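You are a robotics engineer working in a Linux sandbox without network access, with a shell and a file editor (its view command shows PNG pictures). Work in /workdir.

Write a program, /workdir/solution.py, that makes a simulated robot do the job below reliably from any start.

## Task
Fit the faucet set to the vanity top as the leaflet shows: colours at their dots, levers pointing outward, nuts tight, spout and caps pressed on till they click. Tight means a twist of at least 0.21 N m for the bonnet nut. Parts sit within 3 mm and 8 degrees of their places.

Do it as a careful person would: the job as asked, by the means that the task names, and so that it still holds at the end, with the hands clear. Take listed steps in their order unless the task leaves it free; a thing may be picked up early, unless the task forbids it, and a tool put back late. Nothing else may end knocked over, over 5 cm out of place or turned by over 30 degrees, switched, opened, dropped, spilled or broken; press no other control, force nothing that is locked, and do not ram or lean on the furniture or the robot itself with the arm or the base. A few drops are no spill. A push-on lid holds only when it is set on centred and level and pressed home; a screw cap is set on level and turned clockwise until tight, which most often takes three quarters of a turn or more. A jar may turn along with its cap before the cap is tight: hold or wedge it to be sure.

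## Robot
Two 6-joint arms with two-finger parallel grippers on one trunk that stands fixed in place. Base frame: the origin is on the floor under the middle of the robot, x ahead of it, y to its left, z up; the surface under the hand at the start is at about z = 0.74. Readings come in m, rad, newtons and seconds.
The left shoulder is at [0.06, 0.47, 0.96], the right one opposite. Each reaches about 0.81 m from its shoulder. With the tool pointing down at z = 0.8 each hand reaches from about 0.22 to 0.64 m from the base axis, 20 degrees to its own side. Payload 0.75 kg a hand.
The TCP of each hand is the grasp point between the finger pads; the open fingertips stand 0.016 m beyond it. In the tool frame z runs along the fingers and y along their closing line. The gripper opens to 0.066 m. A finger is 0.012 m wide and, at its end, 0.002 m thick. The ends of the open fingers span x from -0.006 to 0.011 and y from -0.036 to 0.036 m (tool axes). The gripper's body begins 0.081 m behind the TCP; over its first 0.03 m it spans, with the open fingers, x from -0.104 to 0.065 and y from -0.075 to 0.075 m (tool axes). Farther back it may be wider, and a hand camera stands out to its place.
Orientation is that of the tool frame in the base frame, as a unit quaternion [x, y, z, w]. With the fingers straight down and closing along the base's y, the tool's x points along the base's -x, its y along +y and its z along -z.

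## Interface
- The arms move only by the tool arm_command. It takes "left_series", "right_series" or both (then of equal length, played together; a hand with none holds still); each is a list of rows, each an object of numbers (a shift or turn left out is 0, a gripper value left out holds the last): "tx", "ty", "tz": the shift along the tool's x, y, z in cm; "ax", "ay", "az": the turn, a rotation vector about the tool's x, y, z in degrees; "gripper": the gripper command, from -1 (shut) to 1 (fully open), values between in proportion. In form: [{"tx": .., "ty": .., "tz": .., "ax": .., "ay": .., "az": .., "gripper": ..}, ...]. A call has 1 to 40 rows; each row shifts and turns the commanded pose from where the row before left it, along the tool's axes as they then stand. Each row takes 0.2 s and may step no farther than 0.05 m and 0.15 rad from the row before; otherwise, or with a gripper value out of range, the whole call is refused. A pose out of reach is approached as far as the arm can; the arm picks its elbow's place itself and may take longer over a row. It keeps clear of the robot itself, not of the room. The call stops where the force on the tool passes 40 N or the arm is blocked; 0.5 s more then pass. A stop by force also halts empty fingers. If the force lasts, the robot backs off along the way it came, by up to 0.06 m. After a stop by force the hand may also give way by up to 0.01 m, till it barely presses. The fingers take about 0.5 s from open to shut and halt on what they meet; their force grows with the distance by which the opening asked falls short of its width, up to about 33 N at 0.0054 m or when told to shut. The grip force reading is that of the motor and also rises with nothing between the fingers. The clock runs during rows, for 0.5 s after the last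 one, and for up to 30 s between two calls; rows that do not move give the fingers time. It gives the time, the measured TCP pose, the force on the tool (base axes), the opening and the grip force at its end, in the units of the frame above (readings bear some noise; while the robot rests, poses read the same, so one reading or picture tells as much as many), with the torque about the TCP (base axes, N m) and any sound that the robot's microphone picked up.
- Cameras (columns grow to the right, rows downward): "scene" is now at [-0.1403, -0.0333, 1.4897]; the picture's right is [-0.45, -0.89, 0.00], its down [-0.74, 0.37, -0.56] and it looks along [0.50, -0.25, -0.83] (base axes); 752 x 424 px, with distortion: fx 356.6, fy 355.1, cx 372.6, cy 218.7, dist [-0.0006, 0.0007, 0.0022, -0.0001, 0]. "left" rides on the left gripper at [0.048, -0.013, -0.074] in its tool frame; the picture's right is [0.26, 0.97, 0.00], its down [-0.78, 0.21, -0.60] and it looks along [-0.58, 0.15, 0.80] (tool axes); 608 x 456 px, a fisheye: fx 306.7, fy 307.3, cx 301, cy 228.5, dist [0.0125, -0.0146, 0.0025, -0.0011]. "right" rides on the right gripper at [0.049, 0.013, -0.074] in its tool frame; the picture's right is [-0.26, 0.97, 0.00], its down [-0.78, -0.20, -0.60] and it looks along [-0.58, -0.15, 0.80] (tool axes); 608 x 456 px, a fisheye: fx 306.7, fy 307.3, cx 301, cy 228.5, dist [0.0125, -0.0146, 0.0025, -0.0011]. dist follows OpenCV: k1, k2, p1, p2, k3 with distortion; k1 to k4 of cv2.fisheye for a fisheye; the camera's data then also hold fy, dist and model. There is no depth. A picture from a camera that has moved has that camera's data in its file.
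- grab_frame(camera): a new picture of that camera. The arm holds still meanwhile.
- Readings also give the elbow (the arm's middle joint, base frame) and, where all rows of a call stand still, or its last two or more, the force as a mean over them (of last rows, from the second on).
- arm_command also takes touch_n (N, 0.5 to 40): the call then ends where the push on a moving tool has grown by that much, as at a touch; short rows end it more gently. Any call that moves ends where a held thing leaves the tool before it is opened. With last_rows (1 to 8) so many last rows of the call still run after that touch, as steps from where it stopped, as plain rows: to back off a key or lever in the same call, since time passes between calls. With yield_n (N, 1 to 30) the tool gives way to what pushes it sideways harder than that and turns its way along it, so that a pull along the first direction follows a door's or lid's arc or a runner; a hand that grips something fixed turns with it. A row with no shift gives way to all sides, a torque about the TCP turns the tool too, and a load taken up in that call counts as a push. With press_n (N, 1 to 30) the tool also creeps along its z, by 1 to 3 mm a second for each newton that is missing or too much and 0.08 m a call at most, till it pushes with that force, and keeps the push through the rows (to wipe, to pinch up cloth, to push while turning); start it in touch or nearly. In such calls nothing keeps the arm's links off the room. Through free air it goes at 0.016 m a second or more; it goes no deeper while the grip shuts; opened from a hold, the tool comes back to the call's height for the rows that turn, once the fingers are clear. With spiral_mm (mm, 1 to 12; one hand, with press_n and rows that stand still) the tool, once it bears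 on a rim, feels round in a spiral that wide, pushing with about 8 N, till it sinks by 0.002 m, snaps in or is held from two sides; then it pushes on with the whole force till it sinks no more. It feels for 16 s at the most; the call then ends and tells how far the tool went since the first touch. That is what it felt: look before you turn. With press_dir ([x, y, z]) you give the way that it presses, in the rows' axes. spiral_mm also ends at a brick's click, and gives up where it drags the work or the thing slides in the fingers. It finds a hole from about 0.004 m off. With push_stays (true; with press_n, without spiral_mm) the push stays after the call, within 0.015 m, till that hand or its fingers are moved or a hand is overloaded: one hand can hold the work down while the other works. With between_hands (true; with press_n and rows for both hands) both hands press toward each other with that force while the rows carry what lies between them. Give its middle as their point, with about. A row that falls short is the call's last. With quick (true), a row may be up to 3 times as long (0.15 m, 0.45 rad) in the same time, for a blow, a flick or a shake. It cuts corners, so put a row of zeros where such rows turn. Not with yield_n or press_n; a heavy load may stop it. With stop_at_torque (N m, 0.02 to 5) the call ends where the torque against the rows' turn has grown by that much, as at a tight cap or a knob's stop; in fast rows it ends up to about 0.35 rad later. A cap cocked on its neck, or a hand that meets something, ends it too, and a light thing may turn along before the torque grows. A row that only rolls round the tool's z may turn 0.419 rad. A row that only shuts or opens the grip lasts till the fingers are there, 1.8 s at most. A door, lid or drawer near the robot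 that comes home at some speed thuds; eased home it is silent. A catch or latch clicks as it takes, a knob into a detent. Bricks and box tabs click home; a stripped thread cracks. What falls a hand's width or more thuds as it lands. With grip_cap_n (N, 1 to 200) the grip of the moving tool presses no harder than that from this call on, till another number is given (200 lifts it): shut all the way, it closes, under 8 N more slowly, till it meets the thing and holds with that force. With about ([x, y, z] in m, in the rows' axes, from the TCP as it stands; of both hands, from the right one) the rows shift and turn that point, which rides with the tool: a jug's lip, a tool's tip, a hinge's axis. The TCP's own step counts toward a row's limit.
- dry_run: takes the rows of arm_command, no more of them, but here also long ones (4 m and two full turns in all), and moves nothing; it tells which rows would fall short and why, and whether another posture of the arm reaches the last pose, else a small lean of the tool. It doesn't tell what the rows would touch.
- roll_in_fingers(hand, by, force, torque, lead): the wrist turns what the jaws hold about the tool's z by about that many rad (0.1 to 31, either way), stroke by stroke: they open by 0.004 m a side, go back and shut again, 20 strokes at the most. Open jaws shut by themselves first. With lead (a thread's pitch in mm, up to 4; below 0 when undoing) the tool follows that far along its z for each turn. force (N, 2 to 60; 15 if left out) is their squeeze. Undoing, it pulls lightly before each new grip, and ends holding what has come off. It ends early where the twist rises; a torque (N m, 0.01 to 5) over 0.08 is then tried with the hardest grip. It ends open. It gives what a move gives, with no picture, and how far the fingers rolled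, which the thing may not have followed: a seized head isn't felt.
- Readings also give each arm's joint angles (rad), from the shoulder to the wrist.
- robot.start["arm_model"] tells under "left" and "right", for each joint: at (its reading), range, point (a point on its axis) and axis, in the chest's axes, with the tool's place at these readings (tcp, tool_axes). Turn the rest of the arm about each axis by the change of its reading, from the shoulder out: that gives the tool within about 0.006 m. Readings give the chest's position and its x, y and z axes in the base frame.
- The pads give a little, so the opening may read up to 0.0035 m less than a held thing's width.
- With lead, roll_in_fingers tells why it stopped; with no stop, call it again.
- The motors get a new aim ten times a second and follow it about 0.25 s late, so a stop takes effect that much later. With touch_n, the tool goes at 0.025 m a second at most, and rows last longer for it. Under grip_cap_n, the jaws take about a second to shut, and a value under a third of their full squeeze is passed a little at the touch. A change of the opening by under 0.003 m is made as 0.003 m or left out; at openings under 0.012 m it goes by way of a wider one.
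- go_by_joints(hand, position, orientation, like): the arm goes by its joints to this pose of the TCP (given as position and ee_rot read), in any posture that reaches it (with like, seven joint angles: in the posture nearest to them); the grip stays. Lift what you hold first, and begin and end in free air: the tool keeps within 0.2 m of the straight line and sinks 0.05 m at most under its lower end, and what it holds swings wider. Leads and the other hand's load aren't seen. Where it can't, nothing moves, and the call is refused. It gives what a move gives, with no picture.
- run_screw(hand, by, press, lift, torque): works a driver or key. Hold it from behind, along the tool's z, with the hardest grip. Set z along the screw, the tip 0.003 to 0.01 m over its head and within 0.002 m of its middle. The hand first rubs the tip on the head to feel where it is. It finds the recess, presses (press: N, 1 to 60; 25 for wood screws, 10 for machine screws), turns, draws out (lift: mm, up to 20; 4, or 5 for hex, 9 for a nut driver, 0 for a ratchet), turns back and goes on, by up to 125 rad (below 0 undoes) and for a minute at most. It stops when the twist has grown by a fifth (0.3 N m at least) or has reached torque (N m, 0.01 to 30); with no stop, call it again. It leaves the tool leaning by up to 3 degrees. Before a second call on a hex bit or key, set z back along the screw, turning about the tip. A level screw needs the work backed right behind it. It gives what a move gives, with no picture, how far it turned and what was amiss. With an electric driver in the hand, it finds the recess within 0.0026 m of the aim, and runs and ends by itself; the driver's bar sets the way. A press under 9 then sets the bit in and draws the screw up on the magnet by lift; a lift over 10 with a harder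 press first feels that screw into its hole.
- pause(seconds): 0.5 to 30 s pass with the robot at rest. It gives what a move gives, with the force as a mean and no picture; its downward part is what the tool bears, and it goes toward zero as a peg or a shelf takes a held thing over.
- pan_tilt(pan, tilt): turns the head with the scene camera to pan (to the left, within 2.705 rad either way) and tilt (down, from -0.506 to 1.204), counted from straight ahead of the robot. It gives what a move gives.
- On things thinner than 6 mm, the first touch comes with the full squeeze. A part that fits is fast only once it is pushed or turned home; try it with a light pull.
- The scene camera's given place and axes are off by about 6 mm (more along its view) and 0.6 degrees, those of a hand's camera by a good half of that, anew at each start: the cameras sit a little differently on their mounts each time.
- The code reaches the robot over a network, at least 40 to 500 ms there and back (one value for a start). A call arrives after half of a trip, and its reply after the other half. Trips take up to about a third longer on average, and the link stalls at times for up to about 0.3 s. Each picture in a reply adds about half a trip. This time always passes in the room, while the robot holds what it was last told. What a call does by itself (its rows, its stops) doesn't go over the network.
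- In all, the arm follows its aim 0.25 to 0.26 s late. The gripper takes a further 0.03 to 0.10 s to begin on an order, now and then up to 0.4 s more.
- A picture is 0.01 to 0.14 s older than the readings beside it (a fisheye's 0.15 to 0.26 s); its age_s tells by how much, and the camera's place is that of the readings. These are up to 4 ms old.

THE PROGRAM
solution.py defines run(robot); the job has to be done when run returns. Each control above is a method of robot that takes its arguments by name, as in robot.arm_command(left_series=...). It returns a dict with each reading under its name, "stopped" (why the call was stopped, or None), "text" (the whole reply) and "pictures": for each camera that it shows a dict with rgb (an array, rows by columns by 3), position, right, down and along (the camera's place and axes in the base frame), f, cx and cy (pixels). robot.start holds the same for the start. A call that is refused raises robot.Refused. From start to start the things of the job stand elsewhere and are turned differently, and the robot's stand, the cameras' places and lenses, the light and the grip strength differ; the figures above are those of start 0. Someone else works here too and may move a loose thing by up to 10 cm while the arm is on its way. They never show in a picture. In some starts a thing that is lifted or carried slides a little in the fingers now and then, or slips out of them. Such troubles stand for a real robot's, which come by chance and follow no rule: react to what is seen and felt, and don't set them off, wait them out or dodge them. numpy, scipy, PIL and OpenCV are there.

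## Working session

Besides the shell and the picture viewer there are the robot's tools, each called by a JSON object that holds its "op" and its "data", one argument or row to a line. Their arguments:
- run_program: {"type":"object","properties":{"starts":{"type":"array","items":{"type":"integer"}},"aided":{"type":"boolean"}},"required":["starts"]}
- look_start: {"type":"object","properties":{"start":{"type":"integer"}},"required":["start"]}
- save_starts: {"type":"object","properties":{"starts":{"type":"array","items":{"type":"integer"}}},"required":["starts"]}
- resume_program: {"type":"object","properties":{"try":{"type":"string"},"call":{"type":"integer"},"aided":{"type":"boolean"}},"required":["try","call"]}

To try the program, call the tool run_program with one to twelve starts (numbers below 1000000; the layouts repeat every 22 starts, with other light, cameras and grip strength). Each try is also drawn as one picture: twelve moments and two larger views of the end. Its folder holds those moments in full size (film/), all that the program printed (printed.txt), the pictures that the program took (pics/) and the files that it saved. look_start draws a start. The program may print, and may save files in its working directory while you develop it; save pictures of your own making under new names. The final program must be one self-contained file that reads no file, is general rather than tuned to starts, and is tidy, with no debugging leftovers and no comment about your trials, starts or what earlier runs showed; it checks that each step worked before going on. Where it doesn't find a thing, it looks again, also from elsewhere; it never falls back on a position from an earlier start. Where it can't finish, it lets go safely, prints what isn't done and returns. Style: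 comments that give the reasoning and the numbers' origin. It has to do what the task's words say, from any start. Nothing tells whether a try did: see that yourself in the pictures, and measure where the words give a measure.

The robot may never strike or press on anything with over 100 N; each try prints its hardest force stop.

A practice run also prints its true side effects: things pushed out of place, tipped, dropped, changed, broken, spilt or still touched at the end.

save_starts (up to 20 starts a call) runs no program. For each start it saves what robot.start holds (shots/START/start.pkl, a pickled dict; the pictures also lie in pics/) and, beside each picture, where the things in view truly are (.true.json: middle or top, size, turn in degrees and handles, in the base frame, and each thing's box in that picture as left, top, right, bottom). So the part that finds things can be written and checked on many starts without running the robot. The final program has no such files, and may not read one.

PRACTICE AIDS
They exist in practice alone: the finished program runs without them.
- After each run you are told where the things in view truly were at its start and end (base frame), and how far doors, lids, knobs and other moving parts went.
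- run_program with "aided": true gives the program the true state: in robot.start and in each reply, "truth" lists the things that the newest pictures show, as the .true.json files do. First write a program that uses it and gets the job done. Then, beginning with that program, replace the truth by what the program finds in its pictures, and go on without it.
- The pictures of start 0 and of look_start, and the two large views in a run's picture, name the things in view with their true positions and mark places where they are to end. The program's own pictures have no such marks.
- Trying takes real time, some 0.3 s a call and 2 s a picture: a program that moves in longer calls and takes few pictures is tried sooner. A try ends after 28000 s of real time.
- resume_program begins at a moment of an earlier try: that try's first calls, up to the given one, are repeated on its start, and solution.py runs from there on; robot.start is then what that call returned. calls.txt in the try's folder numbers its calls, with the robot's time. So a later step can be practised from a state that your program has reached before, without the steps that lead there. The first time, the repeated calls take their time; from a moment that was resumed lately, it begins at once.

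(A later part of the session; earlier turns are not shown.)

View /workdir/pics/m1.png

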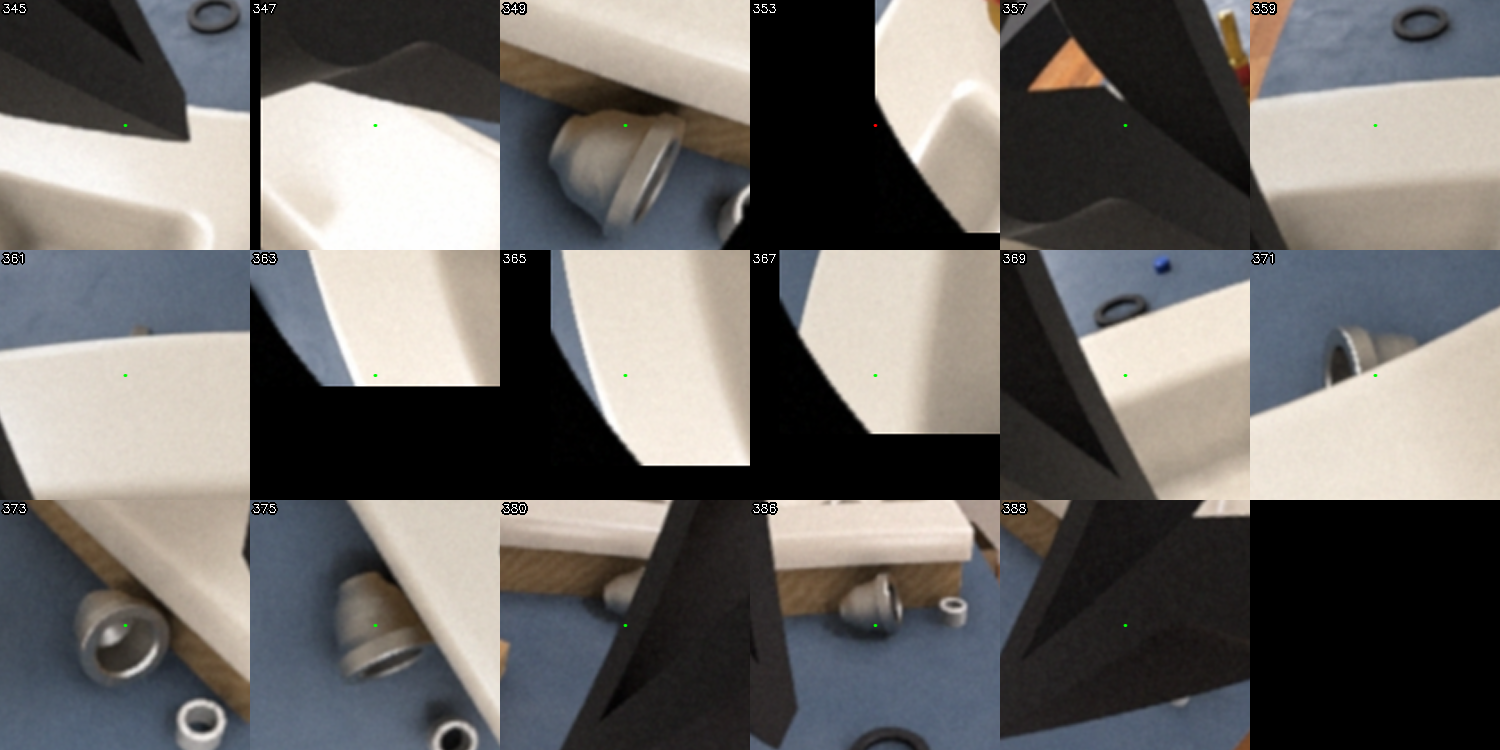

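```bash
cd /workdir; ls; ls dev src; wc -l src/*; cat dev/x1.py; cat dev/faults.py
```

```text
dev
pics
runs
shots
solution.py
src
start0
dev:
__pycache__
a1.py
a10.py
a11.py
a2.py
a3.py
a4.py
a5.py
a6.py
a7.py
a8.py
a9.py
b1.py
b2.py
b3.py
b4.py
b5.py
b6.py
b7.py
b8.py
b9.py
ba.py
ba_007_start0.pkl
ba_007_start22.pkl
base.py
build.py
built_1927.py
built_2000.py
built_2015.py
c1.py
c2.py
c3.py
cam.py
d1.py
d2.py
d3.py
d4.py
d5.py
d6.py
d7.py
drop.py
e1.py
e2.py
e3.py
e4.py
e5.py
ed.py
ev.py
f.py
faults.py
full.py
g1.py
g2.py
g3.py
g4.py
g5.py
g6.py
giveup.py
good_031.py
h1.py
h2.py
h3.py
h4.py
h5.py
h6.py
h7.py
hand021.pkl
job_011_start12.pkl
job_011_start18.pkl
job_021_start0.pkl
job_021_start1.pkl
job_021_start18.pkl
job_021_start4.pkl
kin.py
lib.py
mont.py
mounts.pkl
mp.py
mv.py
n1.py
n10.py
n11.py
n2.py
n3.py
n4.py
n5.py
n6.py
n7.py
n8.py
n9.py
o.sh
obs022.pkl
poses0.pkl
rec.py
s1.py
s10.py
s2.py
s3.py
s4.py
s5.py
s6.py
s7.py
s8.py
s9.py
src_044
src_0500
src_1430
src_1930
st
t1.py
t2.py
t3.py
t4.py
t5.py
t6.py
t7.py
t8.py
t9.py
tr.py
truth.pkl
u1.py
u2.py
u3.py
u4.py
u5.py
u6.py
u7.py
u8.py
u9.py
unused.py
v0.py
v1.py
w1.py
w2.py
w3.py
w4.py
w5.py
w6.py
w7.py
w8.py
w9.py
x1.py

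src:
a_geom.py
c_vision.py
d_shapes.py
e_arm.py
f_room.py
g_world.py
head.txt
k_plan.py
m_job.py
z_run.py
    85 src/a_geom.py
   342 src/c_vision.py
   220 src/d_shapes.py
   323 src/e_arm.py
    64 src/f_room.py
   430 src/g_world.py
     6 src/head.txt
   269 src/k_plan.py
   516 src/m_job.py
    12 src/z_run.py
  2267 total
exec(open('/workdir/dev/lib.py').read());exec(open('/workdir/dev/tr.py').read())
def trace(*a): pass
job=load_state('/tmp/bell311.pkl');sc=job.scene
print(sc.vanity.pose.p,[(s[0],f0(s[2]*1000)) for s in job.saved])
n,views,centre,reach,seats=job.saved[-1]
T=[Thing(BELL,p.shifted([.393,-.072,TABLE])) for p in BELL.postures([BELL.falls[0]],12)]
sh={t:sc.align(views,t) for t in T}
for t in sorted(T,key=sh.get)[-3:]: print(f0(t.middle*1000),'share %.2f support %.2f'%(sh[t],sc.support(views,t)),[sc.credit(v,BELL,t.pose) for v in views],sc.apart(t),['%.2f'%np.divide(*v.tally(sc.exposed(t),t.pose,ORIGIN[None]))[0] for v in views])
small=[p for p in sc.parts if not p.kind.holds];mo=sc.mosaic(views,centre,(reach+.05,)*2,sc.terrain(small));free=sc.vacant(mo.ground)&(norm((mo.ground-centre)[...,:2])<reach)
found=[pair for posture in BELL.postures([BELL.falls[0]],12) for pair in mo.likely([(ODD,BELL.points)],[posture],free,8)];found.sort(key=lambda p:-p[1])
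print([(i,'%.2f'%s,f0(p(BELL.middle)*1000)) for i,(p,s) in enumerate(found) if norm(p(BELL.middle)-t.middle)<.03][:8],found[min(99,len(found)-1)][1])
ims=[crop(v,[(sc.exposed(t),t.pose)],250) for v in views]+[crop(v,[(sc.exposed(t),t.pose)],250,rgb=np.dstack([(v.colours&ODD>0)*200]*3),pad=2) for v in views];sheet(ims,6)
sc.enter(views,t);goal=Stop(sc.vanity.pose@Pose(VALVES[0]+Z*.008),.07)
try: c=Planner(sc,t,goal,[]).next_carry();print(c.arm.side,c.cost,c.end.p,c.end.axis)
except Trouble as e: print(e)
exec(open('/workdir/dev/lib.py').read());exec(open('/workdir/dev/tr.py').read())
def done(job,part,end): print(TR['r'].n,'  done',part.kind.name,'|',truth_near(end.p,.03))
def sits(job,part,off,skew): print(TR['r'].n,'  sits',f1(off*1000),f1(skew/DEG))
HOOK.update(down=lambda *a:0,done=done,sits=sits)
def pin_test(job,S):
    arm=job.right;orig=Job.set_on
    def probe(self,carry):
        Job.set_on=orig
        for force in (12,25):
            arm.shut(force)
            for ang in (0,180,90):
                self.poise(carry);e=about_z(heading(arm.pose.axis)+ang*DEG)[:,0]*5*MM
                arm.held=arm.pose.inv@(arm.pose@arm.held).shifted(-e)
                arm.ease(carry.end.shifted(Z*34*MM)@arm.held.inv,arm.held.p)
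                h=self.feel_in(arm,carry.end.p);arm.look();trace('PROBE',force,ang,h*1000,truth_near(carry.end.p,.025))
        self.poise(carry);orig(self,carry)
    Job.set_on=probe;job.fit(*S[15])
def cap_test(job,S):
    for i in (0,2,5): job.fit(*S[i])
    # the bell is dropped beside its place and thought to be at the valve
    bell=job.choose(BELL,job.scene.vanity.pose(S[8][1]));job.scene.parts.remove(bell)
    job.astray=Astray(bell,job.scene.vanity.pose(S[8][1]),'test');job.fit(*S[8])
    # the board is thought to stand 15 mm off
    for p in job.scene.parts:
        if BOARD in (p.kind,p.holder and p.holder.kind): p.pose=p.pose.shifted([.015,.006,0])
    job.fit(*S[10])
    orig=Job.press
    def skip(arm): Job.press=staticmethod(orig)
    Job.press=staticmethod(skip);job.fit(*S[12])
def run(robot):
    robot,st=begin(robot)
    try:
        job=Job(robot);job.survey();TR['go']=1;S=steps(job.scene.red_side)
        (pin_test if st==305 else cap_test)(job,S);job.clear_hands()
    except Exception: trace('fail');traceback.print_exc(limit=-3,file=sys.stdout)
```

```bash
cd /workdir; cat src/m_job.py
```

```text
# ---------------------------------------------------------------- the job

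def in_hand_doubt(held, pad, sway):
    """How a part may sit otherwise than thought: the fingers centre it between them, but it can
    slide along them, sway about their closing line and roll on their faces."""
    frame = held.inv @ Pose(pad)
    carry = block_diag(frame.R, frame.R)
    carry[:3, 3:] = np.cross(frame.p, frame.R.T).T
    loose = np.diag([1.5 * MM, 0.8 * MM, 1.5 * MM, 0.4 * DEG, sway, 0.7 * DEG]) ** 2
    return carry @ loose @ carry.T + spread(0, 0, yaw=3 * DEG)


class Job:
    def __init__(self, robot):
        self.robot = robot
        self.right, self.left = self.arms = Arm(robot, 'right'), Arm(robot, 'left')
        self.scene = Scene(self.arms)
        self.part = self.origin = None   # the part that is being fitted, and the stop from which it was taken
        self.astray, self.misses = None, []

    # ---- getting about

    @staticmethod
    def rest_pose(arm):
        return Pose(arm.shoulder + (0.24, 0, 0.12), hand_axes(0))

    def other(self, arm):
        return self.left if arm is self.right else self.right

    def terrain(self, arm, part=None):
        """What stands in this arm's way: the other hand, and all things but the part."""
        other = self.other(arm)
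        return self.scene.terrain([part, arm.load], [other.pose(body) for body in hand_bodies(other.opening)])

    def park(self, arm):
        if arm.load is None and norm(arm.pose.p - self.rest_pose(arm).p) > 0.05:
            arm.follow(route(arm, self.rest_pose(arm), self.terrain(arm)))

    def travel(self, arm, goal):
        # Where a part has just changed hands, the right one is on top and has to leave first.
        if arm is self.left or norm(self.left.pose.p - arm.pose.p) > 0.2:
            self.park(self.other(arm))
        arm.follow(route(arm, goal, self.terrain(arm)))
        self.park(self.other(arm))

    # ---- looking

    def overview(self, asides):
        """Looks down on the table from high up, each time from elsewhere, to find the vanity."""
        # Each view: its target's x and y, its distance, and the hand's yaw, tilt and lean.
        tours = {self.right: [(0.48, -0.15, 0.42, -20, 0, 0), (0.42, -0.25, 0.45, -35, 0, 0),
                              (0.47, -0.33, 0.40, 20, 5, -15), (0.42, -0.4, 0.42, 50, 0, 0)],
                 self.left: [(0.3, 0, 0.36, 20, -15, 10), (0.38, -0.15, 0.42, -20, 0, 0), (0.42, -0.2, 0.45, 25, 0, 0)]}
        views, aside = [], next(asides)
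        for arm, tour in tours.items():
            other, snaps = self.other(arm), []
            other.follow(other.sweep(other.q, other.reach(self.rest_pose(other))))
            arm.nudge(-arm.errors)
            for x, y, distance, *angles in tour:
                goal = viewpoint(arm, np.array([x, y + aside, TABLE]), distance, *np.multiply(angles, DEG))
                if goal:
                    arm.follow(arm.sweep(arm.q, arm.reach(goal)))
                snaps.append(arm.snap())
            arm.find_mount(snaps)
            views += [HandView(arm, *snap) for snap in snaps]
        self.scene.find_vanity(views)
        return views

    def survey(self):
        views = self.persist(self.overview, iter((0, 0.12, -0.1)), tries=3)
        # The parts lie on both sides of the vanity. Each view: its target in the vanity's frame, yaw and tilt.
        tours = {self.left: [(-0.17, 0.24, 60, -24), (-0.24, 0.3, 30, -24), (-0.17, 0.36, 60, -24),
                             (-0.03, 0.42, 30, -24), (-0.03, 0.42, -30, -12)],
                 self.right: [(-0.03, -0.3, -60, -24), (-0.03, -0.24, -30, -24), (-0.17, -0.36, 0, -24),
                              (-0.17, -0.34, 60, -24), (-0.17, -0.44, 55, -24)]}
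        closer = []
        for arm, tour in tours.items():
            for x, y, *angles in tour:
                goal = viewpoint(arm, self.scene.vanity.pose((x, y, TABLE - DECK)), 0.35, *np.multiply(angles, DEG))
                if goal:
                    self.persist(self.travel, arm, goal, tries=2)
                closer.append(arm.look())
                self.scene.sight_vanity(closer[-1])
        self.scene.learn_colours(views + closer)
        self.scene.find_leaflet(views)
        if not self.scene.find_parts(views + closer):
            self.persist(self.search_table, tries=2)

    def areas(self, near):
        """The middles of the patches into which the table falls, as far as the hands reach; the nearest first."""
        beside, under = box((-170, 60, 250), both(290, 510), [-85]), box((-90, 90), [0], [-85])
        return sorted((middle for middle in self.scene.vanity.pose(np.r_[beside, under])
                       if any(norm(middle - arm.shoulder) < 0.85 for arm in self.arms)),
                      key=lambda middle: norm(middle - near))

    def look_round(self, target, distance, tilts=(-24, -5, 15)):
        """Views of a place from several sides, taken as they are asked for."""
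        arm = min(self.arms, key=lambda arm: norm(target - arm.shoulder))
        terrain = self.scene.terrain()
        poses = lookouts(arm, target, distance, tilts, terrain)
        for pose in (poses + lookouts(arm, target, distance + 0.04, range(-30, 31, 15), terrain))[:3]:
            self.travel(arm, pose)
            if arm.opening < OPEN - 3 * MM:
                arm.open()
            view = arm.look()
            self.scene.sight_vanity(view)
            yield view

    def search_table(self):
        """Looks again, patch by patch, till the set is complete."""
        for middle in self.areas(self.right.shoulder):
            if self.scene.find_parts(list(self.look_round(middle, 0.3))):
                break

    def choose(self, kind, near):
        loose = [part for part in self.scene.parts if part.kind is kind and not part.fitted]
        if not loose:
            self.search_table()
            raise Trouble(f'the {kind.name} was not found')
        return min(loose, key=lambda part: norm(part.pose.p - near))

    def hunt(self, goal):
        """Finds the part that has gone astray. It may also be back in its holder, or on its goal."""
        part, last = self.astray.part, self.astray.place
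        if part.holder:
            self.scene.follow_holder(list(self.look_round(part.holder.middle, 0.3)), part)
        # A lever jams on its peg or stem at any height, with its handle drooping and turned aside.
        skews = itertools.product(range(0, 13, 4), range(-30, 31, 6)) if part.kind is LEVER else [(0, 0)]
        seats = [Thing(part.kind, rest.pose.shifted(Z * up) @ Pose(R=about_z(yaw * DEG) @ about_y(droop * DEG)),
                       sunk=sunk - up, clear=rest.clear - up)
                 for droop, yaw in skews for rest, sunk in ((part, part.sunk), (goal, -1.0))
                 for up in np.arange(0, max(rest.clear, MM), 5 * MM)]
        for middle in [np.r_[last[:2], min(self.scene.terrain().height(last), DECK)]] + self.areas(last):
            found = self.scene.find_stray(part.kind, list(self.look_round(middle, 0.3)), middle, 0.17, seats)
            if found:
                views = list(self.look_round(found.middle, 0.17 + np.ptp(part.kind.points) / 2))
                found = self.scene.find_stray(part.kind, views, found.middle, 0.04, seats)
            if found:
                self.astray = None
                return self.scene.enter(views, found)
        self.scene.phantoms.clear()
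        raise Trouble(f'the {part.kind.name} is nowhere to be seen')

    def look_in_hand(self, arm):
        """Measures how the part sits in the fingers. One view tells its tilt less well than the
        pose in which it was gripped, which therefore stands unless the part has plainly slid."""
        part, view = arm.load, arm.look()
        shape, pad = part.kind.shape, arm.grip.pad

        def fit(pose, sway):
            starts = [pose @ restart for restart in part.kind.restarts]
            return view.best_fit(shape, starts, in_hand_doubt(arm.held, pad, sway), pose)

        def merit(match):
            """The farther a part is to have slid (m) and swayed (rad), the better it has to fit."""
            slide = (gripped @ Pose(arm.held.inv(pad))).twist_to(match.pose @ Pose(arm.held.inv(pad)))
            return match.score - 4 * norm(slide[:3]) - 0.45 * norm(slide[3:]) + 0.07 * (match is unmoved)

        gripped = view.hand @ arm.held
        unmoved = fit(gripped, 0.4 * DEG)
        shifts = grid(20 * MM, 0.7 * MM, view.hand.R[:, 0], view.hand.R[:, 2])
        downward = shifts[(shifts[:, 2] < 6 * MM) & (norm(shifts[:, :2]) < 5 * MM)]
        swayed = [view.hand @ arm.held.turned(turn(Y * angle * DEG), pad) for angle in (0, *both(6, 12, 20))]
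        best = max([unmoved] + [fit(view.slide(shape, pose, downward), 3 * DEG) for pose in swayed], key=merit)
        if best.score < 0.6:   # only a part that has met something slides any other way
            pushed = max((fit(view.slide(shape, pose, shifts), 3 * DEG) for pose in swayed), key=merit)
            best = pushed if pushed.score > max(0.5, best.score + 0.15) else best
        trace('hand', view, part, best)
        if best.score > 0.35:
            arm.held = view.hand.inv @ best.pose
        view.cover(best.pose(part.kind.points))
        self.scene.sight_vanity(view)

    # ---- carrying

    def seize(self, part, carry, slant):
        """Comes down and grips the part; gives its pose in the hand."""
        arm, grip = carry.arm, carry.grip
        arm.open(grip.gape)
        for _ in range(2):   # a joint may break loose as it is relaxed
            arm.ease(part.pose @ carry.grasp, grip.pad, slant)
            arm.relax()
            held, point = arm.pose.inv @ part.pose, carry.grasp(grip.pad)
            if norm(held(point) - grip.pad) < 4 * MM:
                break
        else:
            raise Trouble(f'the fingers did not get down beside the {part.kind.name}')
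        arm.shut(grip.force)
        trace('shut', arm, grip)
        if not max(grip.width - 4 * MM, grip.width / 2) < arm.opening < grip.width + 3 * MM:
            if self.left.load is part:
                raise Trouble(f'the {part.kind.name} did not change hands')
            self.scene.phantoms.append(part)
            raise Astray(part, part.middle, 'was missed')
        # The fingers have centred the part and set it parallel to their faces.
        held = held.turned(swing(held.R @ grip.axis, held.R @ grip.axis * [1, 0, 1]), held(point))
        return held.shifted(-Y * held(point)[1])

    def pick(self, part, carry):
        arm, grip, handed = carry.arm, carry.grip, self.left.load is part
        grasp, terrain = part.pose @ carry.grasp, self.scene.terrain([part])
        # Fingers that reach under an overhang have to come and go a little flatter than they point.
        roofed = terrain.headroom(grasp(hand_points(grip.gape)), 0) < -30 * MM
        slant = grasp.axis / grasp.axis[2] * [1.3, 1.3, 1] if roofed else Z
        hover = grasp.shifted(slant * (min(part.points[:, 2].max() - grasp(grip.pad)[2], 30 * MM) + 25 * MM))
        hover = hover.shifted(terrain.leeway(hover(hand_points(grip.gape))))
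        roomy = terrain.headroom(hover(hand_points(OPEN)), 8 * MM) > 8 * MM
        arm.grip = grip
        arm.open(OPEN if roomy else grip.gape)
        self.travel(arm, hover)
        before, view = part.middle, arm.look()
        self.scene.unsettle(part, *(4 * MM, 4 * MM, 2 * DEG, 4 * DEG) * handed)
        for corners in fingers(FINGER_BLADE, self.left.opening) * handed:
            view.cover(self.left.pose(corners), 1)
        self.misses.append(grasp)
        if not self.scene.sight(view, part, 0.35) or norm(part.middle - before) > 12 * MM:
            if handed:
                raise Trouble(f'the {part.kind.name} is not seen in the other hand')
            raise Astray(part, before, 'is not where it was')
        try:
            arm.held = self.seize(part, carry, slant)
        except Trouble:
            self.release(arm)
            arm.move(hover)
            raise
        self.misses.pop()
        arm.load, self.origin = part, self.origin if handed else Stop(part.pose, part.clear)
        if handed:
            self.release(self.left)
            back = [self.left.reach(self.left.pose @ Pose(-Z * far * MM), like=self.left.q) for far in (12, 25, 38, 50)]
            self.left.follow([q for q in back if q is not None])
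        lifted = arm.pose.shifted(slant * max(35 * MM, part.clear + 12 * MM))
        lifted = lifted.shifted(terrain.leeway(lifted(cloud_of(arm))) * (part.clear == 0))
        arm.move(lifted, 0.04)
        if arm.pose.p[2] < lifted.p[2] - 6 * MM:   # the arm sags under a heavy part
            arm.move(lifted, 0.04, steady=True)

    def poise(self, carry):
        """Brings the part's foot plumb over its place, just clear of it."""
        arm, above = carry.arm, carry.end.shifted(Z * (carry.stop.clear + 4 * MM))
        if carry.stop.clear and carry.grip.axis[0]:   # pushed down by its handle, a lever locks unless that is high
            above = above @ Pose(R=about_y(-3.5 * DEG))
        self.travel(arm, above.shifted(Z * 16 * MM) @ arm.held.inv)
        self.look_in_hand(arm)
        arm.ease(above @ arm.held.inv, arm.held.p)

    @staticmethod
    def lower(arm, place, gate, free):
        """Lets the part down in short steps until it bears, which is when the push exceeds the free
        one. It is steered till it is in its gate. Gives its foot's height over its place."""
        for _ in range(40):
            off = place - arm.pose(arm.held.p)
            height = -off[2]
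            trace('lower', arm, off)
            if arm.push() > free + 2.2 or height < -4 * MM:
                break
            step = np.clip(0.6 * min(height, abs(height - gate)), 2.5 * MM, 6 * MM)
            arm.inch(-Z * step, 0.7 * off * (height > gate - 4 * MM), arm.held.p)
        return height

    @staticmethod
    def release(arm):
        arm.load = None
        arm.relax()
        arm.open(arm.grip.gape)
        if arm.opening < arm.grip.gape - 3 * MM:   # the tips are wedged in something, which they would take along
            arm.open((arm.opening + arm.grip.width) / 2)
            arm.move(arm.pose.shifted(Z * 8 * MM), 0.02)
            arm.open(arm.grip.gape)

    @staticmethod
    def withdraw(arm, part):
        arm.follow(ascent(arm, arm.q, part.points[:, 2].max() + 35 * MM)[1:])

    def set_down(self, carry):
        arm, part = carry.arm, carry.arm.load
        self.lower(arm, carry.end.p, 5 * MM, arm.free_push())
        part.put(Pose([*arm.pose(arm.held.p)[:2], carry.end.p[2]], carry.end.R))
        if carry.stop.dangling:
            poses, part.pose = laying(arm.pose, arm.pose @ arm.held), laid(arm.pose @ arm.held)
            arm.follow([q for start, end in zip(poses, poses[1:]) for q in arm.line(start, end, 0.06)])
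        self.release(arm)
        self.withdraw(arm, part)

    def fetch(self, part, goal):
        """Brings the part over its goal in the right hand, by way of other stops if need be."""
        for _ in range(5):
            for arm in self.arms:
                if arm.load:
                    part.put(arm.pose @ arm.held)
            carry = Planner(self.scene, part, goal, self.misses).next_carry()
            if carry.arm.load is None:
                self.pick(part, carry)
            self.poise(carry)
            if carry.stop is goal:
                return carry
            if not carry.stop.aloft:
                self.set_down(carry)
        raise Trouble(f'the {part.kind.name} could not be brought over')

    # ---- fitting

    @staticmethod
    def grip_nut(arm, stroke):
        """Turns the open hand back to the start of the stroke and grips there."""
        now = np.argmin([norm(arm.pose.twist_to(hand)[3:]) for hand in stroke])
        back = [hand.shifted(Z * 12 * MM) for hand in stroke[now::-1]]
        arm.follow(arm.line(arm.pose, back[0], 0.05) + arm.path(back))
        arm.ease(stroke[0], NUT_GRIP.pad)
        arm.shut(HARDEST)
        if abs(arm.opening - NUT_GRIP.width) > 4 * MM:
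            raise Trouble('the bonnet nut was missed')

    def tighten(self, nut, home):
        arm, foot = self.right, home.p + Z * 2 * MM   # halfway down its thread
        stroke, snug, turned = plan_strokes(arm, foot, self.scene.terrain([nut])), False, 0
        trace('strokes', len(stroke), np.arccos(-stroke[0].axis[2]) / DEG)
        arm.grip = NUT_GRIP
        arm.open(NUT_GRIP.gape)
        self.travel(arm, stroke[0].shifted(Z * 12 * MM))
        while turned < 6 * 360:   # the thread has some three turns
            self.grip_nut(arm, stroke)
            start, held, twists = arm.pose, arm.pose.inv(foot), []
            # The fingers slip and wander off a tight nut, so the turn goes in short pieces, and
            # in very short ones from a fresh grip once the nut has met resistance.
            pieces = np.arange(1.5, 21, 1.5)[:, None] if snug else np.array_split(
                np.arange(1, len(stroke)) * 5, int(np.ceil(len(stroke) / 5 - 0.2)))
            aims = [arm.aim()]
            for angles in pieces:
                path = arm.path([start.turned(turn(-Z * angle * DEG), foot) for angle in angles], margin=-0.25)
                aims = aims[-1:] + [q + BEARING for q in path]
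                stopped = arm.drive(aims, stop_at_torque=1.0 if snug else 0.25)
                twists.append(arm.torque[2])
                wandered = norm((arm.pose(held) - foot)[:2]) > 3.5 * MM
                trace('turn', arm, foot - arm.pose(held))
                if stopped or wandered or (np.mean(twists[-3:]) > 0.38 if snug else twists[-1] > 0.22):
                    break
            else:
                stopped = wandered = False
            turned += angles[-1]
            arm.relax()
            arm.open(NUT_GRIP.gape)
            # The wrist's own friction, 0.04 N m, is in the reading.
            if snug and np.convolve(twists, np.ones(3) / 3).max() > TIGHT + 0.1:
                if not self.sits(nut, home):
                    raise Trouble('the bonnet nut binds before it is down')
                return
            snug = bool(stopped or wandered or twists[-1] > 0.22)
        raise Trouble('the bonnet nut does not get tight')

    @staticmethod
    def wiggle(arm, place, radius, push):
        """Rubs the part round its place with a light push, until it sinks."""
        start, inward, led = arm.pose(arm.held.p), arm.bearing(place) + np.pi, np.zeros(2)
        for angle in np.arange(6) * np.pi / 3:
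            lead = led + (place + about_z(inward + angle)[:, 0] * radius - arm.pose(arm.held.p))[:2]
            lead *= min(1, (radius + 2 * MM) / norm(lead))   # more would prise a stuck part out of the fingers
            arm.bear(np.clip(push - arm.push(), -2, 2), lead - led, arm.held.p)
            led = lead
            trace('wiggle', arm, place - arm.pose(arm.held.p))
            if arm.pose(arm.held.p)[2] < start[2] - 2 * MM:
                return
        arm.bear(0, -led, arm.held.p)

    def feel_in(self, arm, place):
        """Lowers the part, and rubs it round ever wider while it is caught. Gives the height that is left."""
        fit, free = FITS[arm.load.kind], arm.free_push()
        for radius in (0, 1.2 * MM, 2 * MM, 3 * MM):
            if radius:
                self.wiggle(arm, place, radius, free + 3)
            height = self.lower(arm, place, fit.gate - fit.rest, free)
            if height < DOWN:
                break
        return height

    def set_on(self, carry):
        arm, part, place = carry.arm, carry.arm.load, carry.end.p
        for attempt in range(3):
            if attempt:
                self.poise(carry)   # it may have slid in the fingers
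            height = self.feel_in(arm, place)
            if height < DOWN:
                return
        if height > carry.stop.clear - 10 * MM:
            raise Trouble(f'the {part.kind.name} does not go on')
        # It is on far enough not to fall. Let go, it may right itself, and it can be gripped afresh.
        part.put(arm.pose @ arm.held, clear=carry.stop.clear - height)
        self.release(arm)
        self.withdraw(arm, part)
        raise Astray(part, place, 'has jammed')

    @staticmethod
    def press(arm):
        """Pushes plumb down, ever harder, till something clicks."""
        start = arm.pose(arm.grip.pad)
        for _ in range(16):
            trace('press', arm, start - arm.pose(arm.grip.pad))
            if arm.clicked or arm.push() > 26:   # push fits take 24 N at the most
                return
            arm.bear(3, 0.7 * (start - arm.pose(arm.grip.pad)), arm.grip.pad)

    def press_from_above(self, arm, cap):
        """For a cap that slides in the fingers before it clicks."""
        for way in takings(arm, cap.kind, THUMB, Stop(cap.pose), self.scene.terrain([cap]))[:1]:
            arm.grip, arm.held, hand = way.grip, Pose(way.grip.pad), cap.pose @ way.grasp
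            arm.open(0)
            self.travel(arm, hand.shifted(Z * 20 * MM))
            arm.ease(hand.shifted(Z * 7 * MM), arm.held.p)
            self.lower(arm, hand(arm.held.p), 5 * MM, arm.free_push())
            self.press(arm)
            arm.relax()
            self.withdraw(arm, cap)

    def sits(self, part, pose):
        """Looks whether the part has that pose."""
        # A lever droops by all the play on its stem, which from the side could pass for a turn.
        droop, tilt = (3.5 * DEG, 1 * DEG) if part.kind is LEVER else (0, 3 * DEG)
        part.pose, seen = pose @ Pose(R=about_y(droop)), False
        self.scene.unsettle(part, 1.2 * MM, 5 * MM, tilt, 6 * DEG)
        for view in self.look_round(part.middle, 0.15 + part.kind.top / 2, tilts=(30,)):
            if self.scene.sight(view, part):
                seen = True
                trace('sits', self, part, part.middle - pose(part.kind.middle), pose.twist_to(part.pose)[3:])
                if part.is_at(pose):
                    return True
        if not seen and not part.fitted:
            raise Astray(part, pose.p, 'is not seen in its place')
        return False

    def place(self, kind, home):
        """Sets a part of this kind on its place, and presses it home if it is a push fit."""
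        arm, fit, pressed = self.right, FITS[kind], kind in (*CAPS, SPOUT)
        goal = Stop(home.shifted(Z * (fit.rest - fit.home)), fit.clear - fit.rest)
        if self.astray:
            self.part = self.persist(self.hunt, goal, tries=2)
        part = self.part = self.part or self.choose(kind, home.p)
        # A part that merely seems to have fallen into its place is taken up again: only a grip proves it there.
        if not (pressed and arm.clicked and (arm.load or norm(part.pose.p - home.p) < 6 * MM)):
            arm.clicked = False
            self.set_on(self.fetch(part, goal))
            trace('down', self, part, home)
            if pressed:
                arm.shut(HARDEST)
                self.press(arm)
        part.put(home, sunk=-fit.home, clear=goal.clear)
        self.release(arm)
        self.withdraw(arm, part)
        if kind in CAPS and not arm.clicked:
            self.press_from_above(arm, part)
        if pressed and not arm.clicked:
            raise Astray(part, home.p, 'did not click')
        if not pressed and not self.sits(part, goal.pose):
            raise Trouble(f'the {kind.name} does not sit right')
        part.fitted = True
        return part

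    # ---- keeping at it

    def recover(self):
        """Opens the fingers that hold nothing."""
        for arm in self.arms:
            if arm.grip and not arm.load and arm.opening < arm.grip.gape - 3 * MM:
                self.release(arm)

    def persist(self, action, *arguments, tries=12):
        for left in range(tries)[::-1]:
            try:
                self.recover()
                return action(*arguments)
            except (Trouble, self.robot.Refused, ValueError) as trouble:   # a fit to a poor view may be singular
                trace('FAIL', trouble)
                if isinstance(trouble, Astray):
                    self.astray, self.left.load, self.right.load = trouble, None, None
                    self.scene.parts.remove(trouble.part)
                if not left:
                    raise GivenUp(trouble) from None
                print(f'Trying again, as {trouble}.')

    def put_back(self, arm):
        """Returns the part in hand to where it was taken from, or else to the nearest free place.
        What cannot stand is leant over as low as the hand can."""
        planner = Planner(self.scene, arm.load, self.origin, [])
        held = [Carry(0.0, arm, arm.grip, arm.held.inv)]
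        for stop in [self.origin] + planner.stops(arm, [(1, 0, -slope) for slope in (0.3, 0.6, 1.2)]):
            for carry in carries(arm.load.kind, held, stop, planner.terrain)[:not stop.aloft]:
                self.poise(carry)
                if not stop.clear or self.feel_in(arm, carry.end.p) < stop.clear - 10 * MM:
                    return self.set_down(carry)
        raise Trouble(f'there is no place for the {arm.load.kind.name}')

    def clear_hands(self):
        for arm, action in itertools.product(self.arms, (self.put_back, self.park)):
            try:
                if arm.load or action == self.park and self.scene.vanity:
                    self.recover()
                    action(arm)
            except (Trouble, self.robot.Refused) as trouble:
                print(f'The {arm.side} hand is not clear: {trouble}.')

    def fit(self, kind, place, yaw=0.0):
        home = self.scene.vanity.pose @ Pose(place + Z * FITS[kind].home, turn(Z * yaw))
        self.part, self.misses, self.scene.phantoms, self.right.clicked = None, [], [], False
        part = self.persist(self.place, kind, home)
        if kind is NUT:
            self.persist(self.tighten, part, home, tries=3)
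        part.pose = home
        trace('done', self, part, home)


def steps(red_side):
    """The leaflet's steps in their order: a kind of part, its place and, if that matters, its heading."""
    hot, cold = VALVES[red_side], VALVES[1 - red_side]
    return [(CARTRIDGES[0], hot), (CARTRIDGES[1], cold), (NUT, hot), (NUT, cold),
            (RING, cold), (RING, hot), (RING, SHANK), (SLEEVE, SHANK), (BELL, hot), (BELL, cold),
            (LEVER, hot, heading(hot)), (LEVER, cold, heading(cold)), (CAPS[0], hot), (CAPS[1], cold),
            (STOPPER, DRAIN), (PIN, GUIDE), (SPOUT, SHANK, heading(DRAIN))]
```

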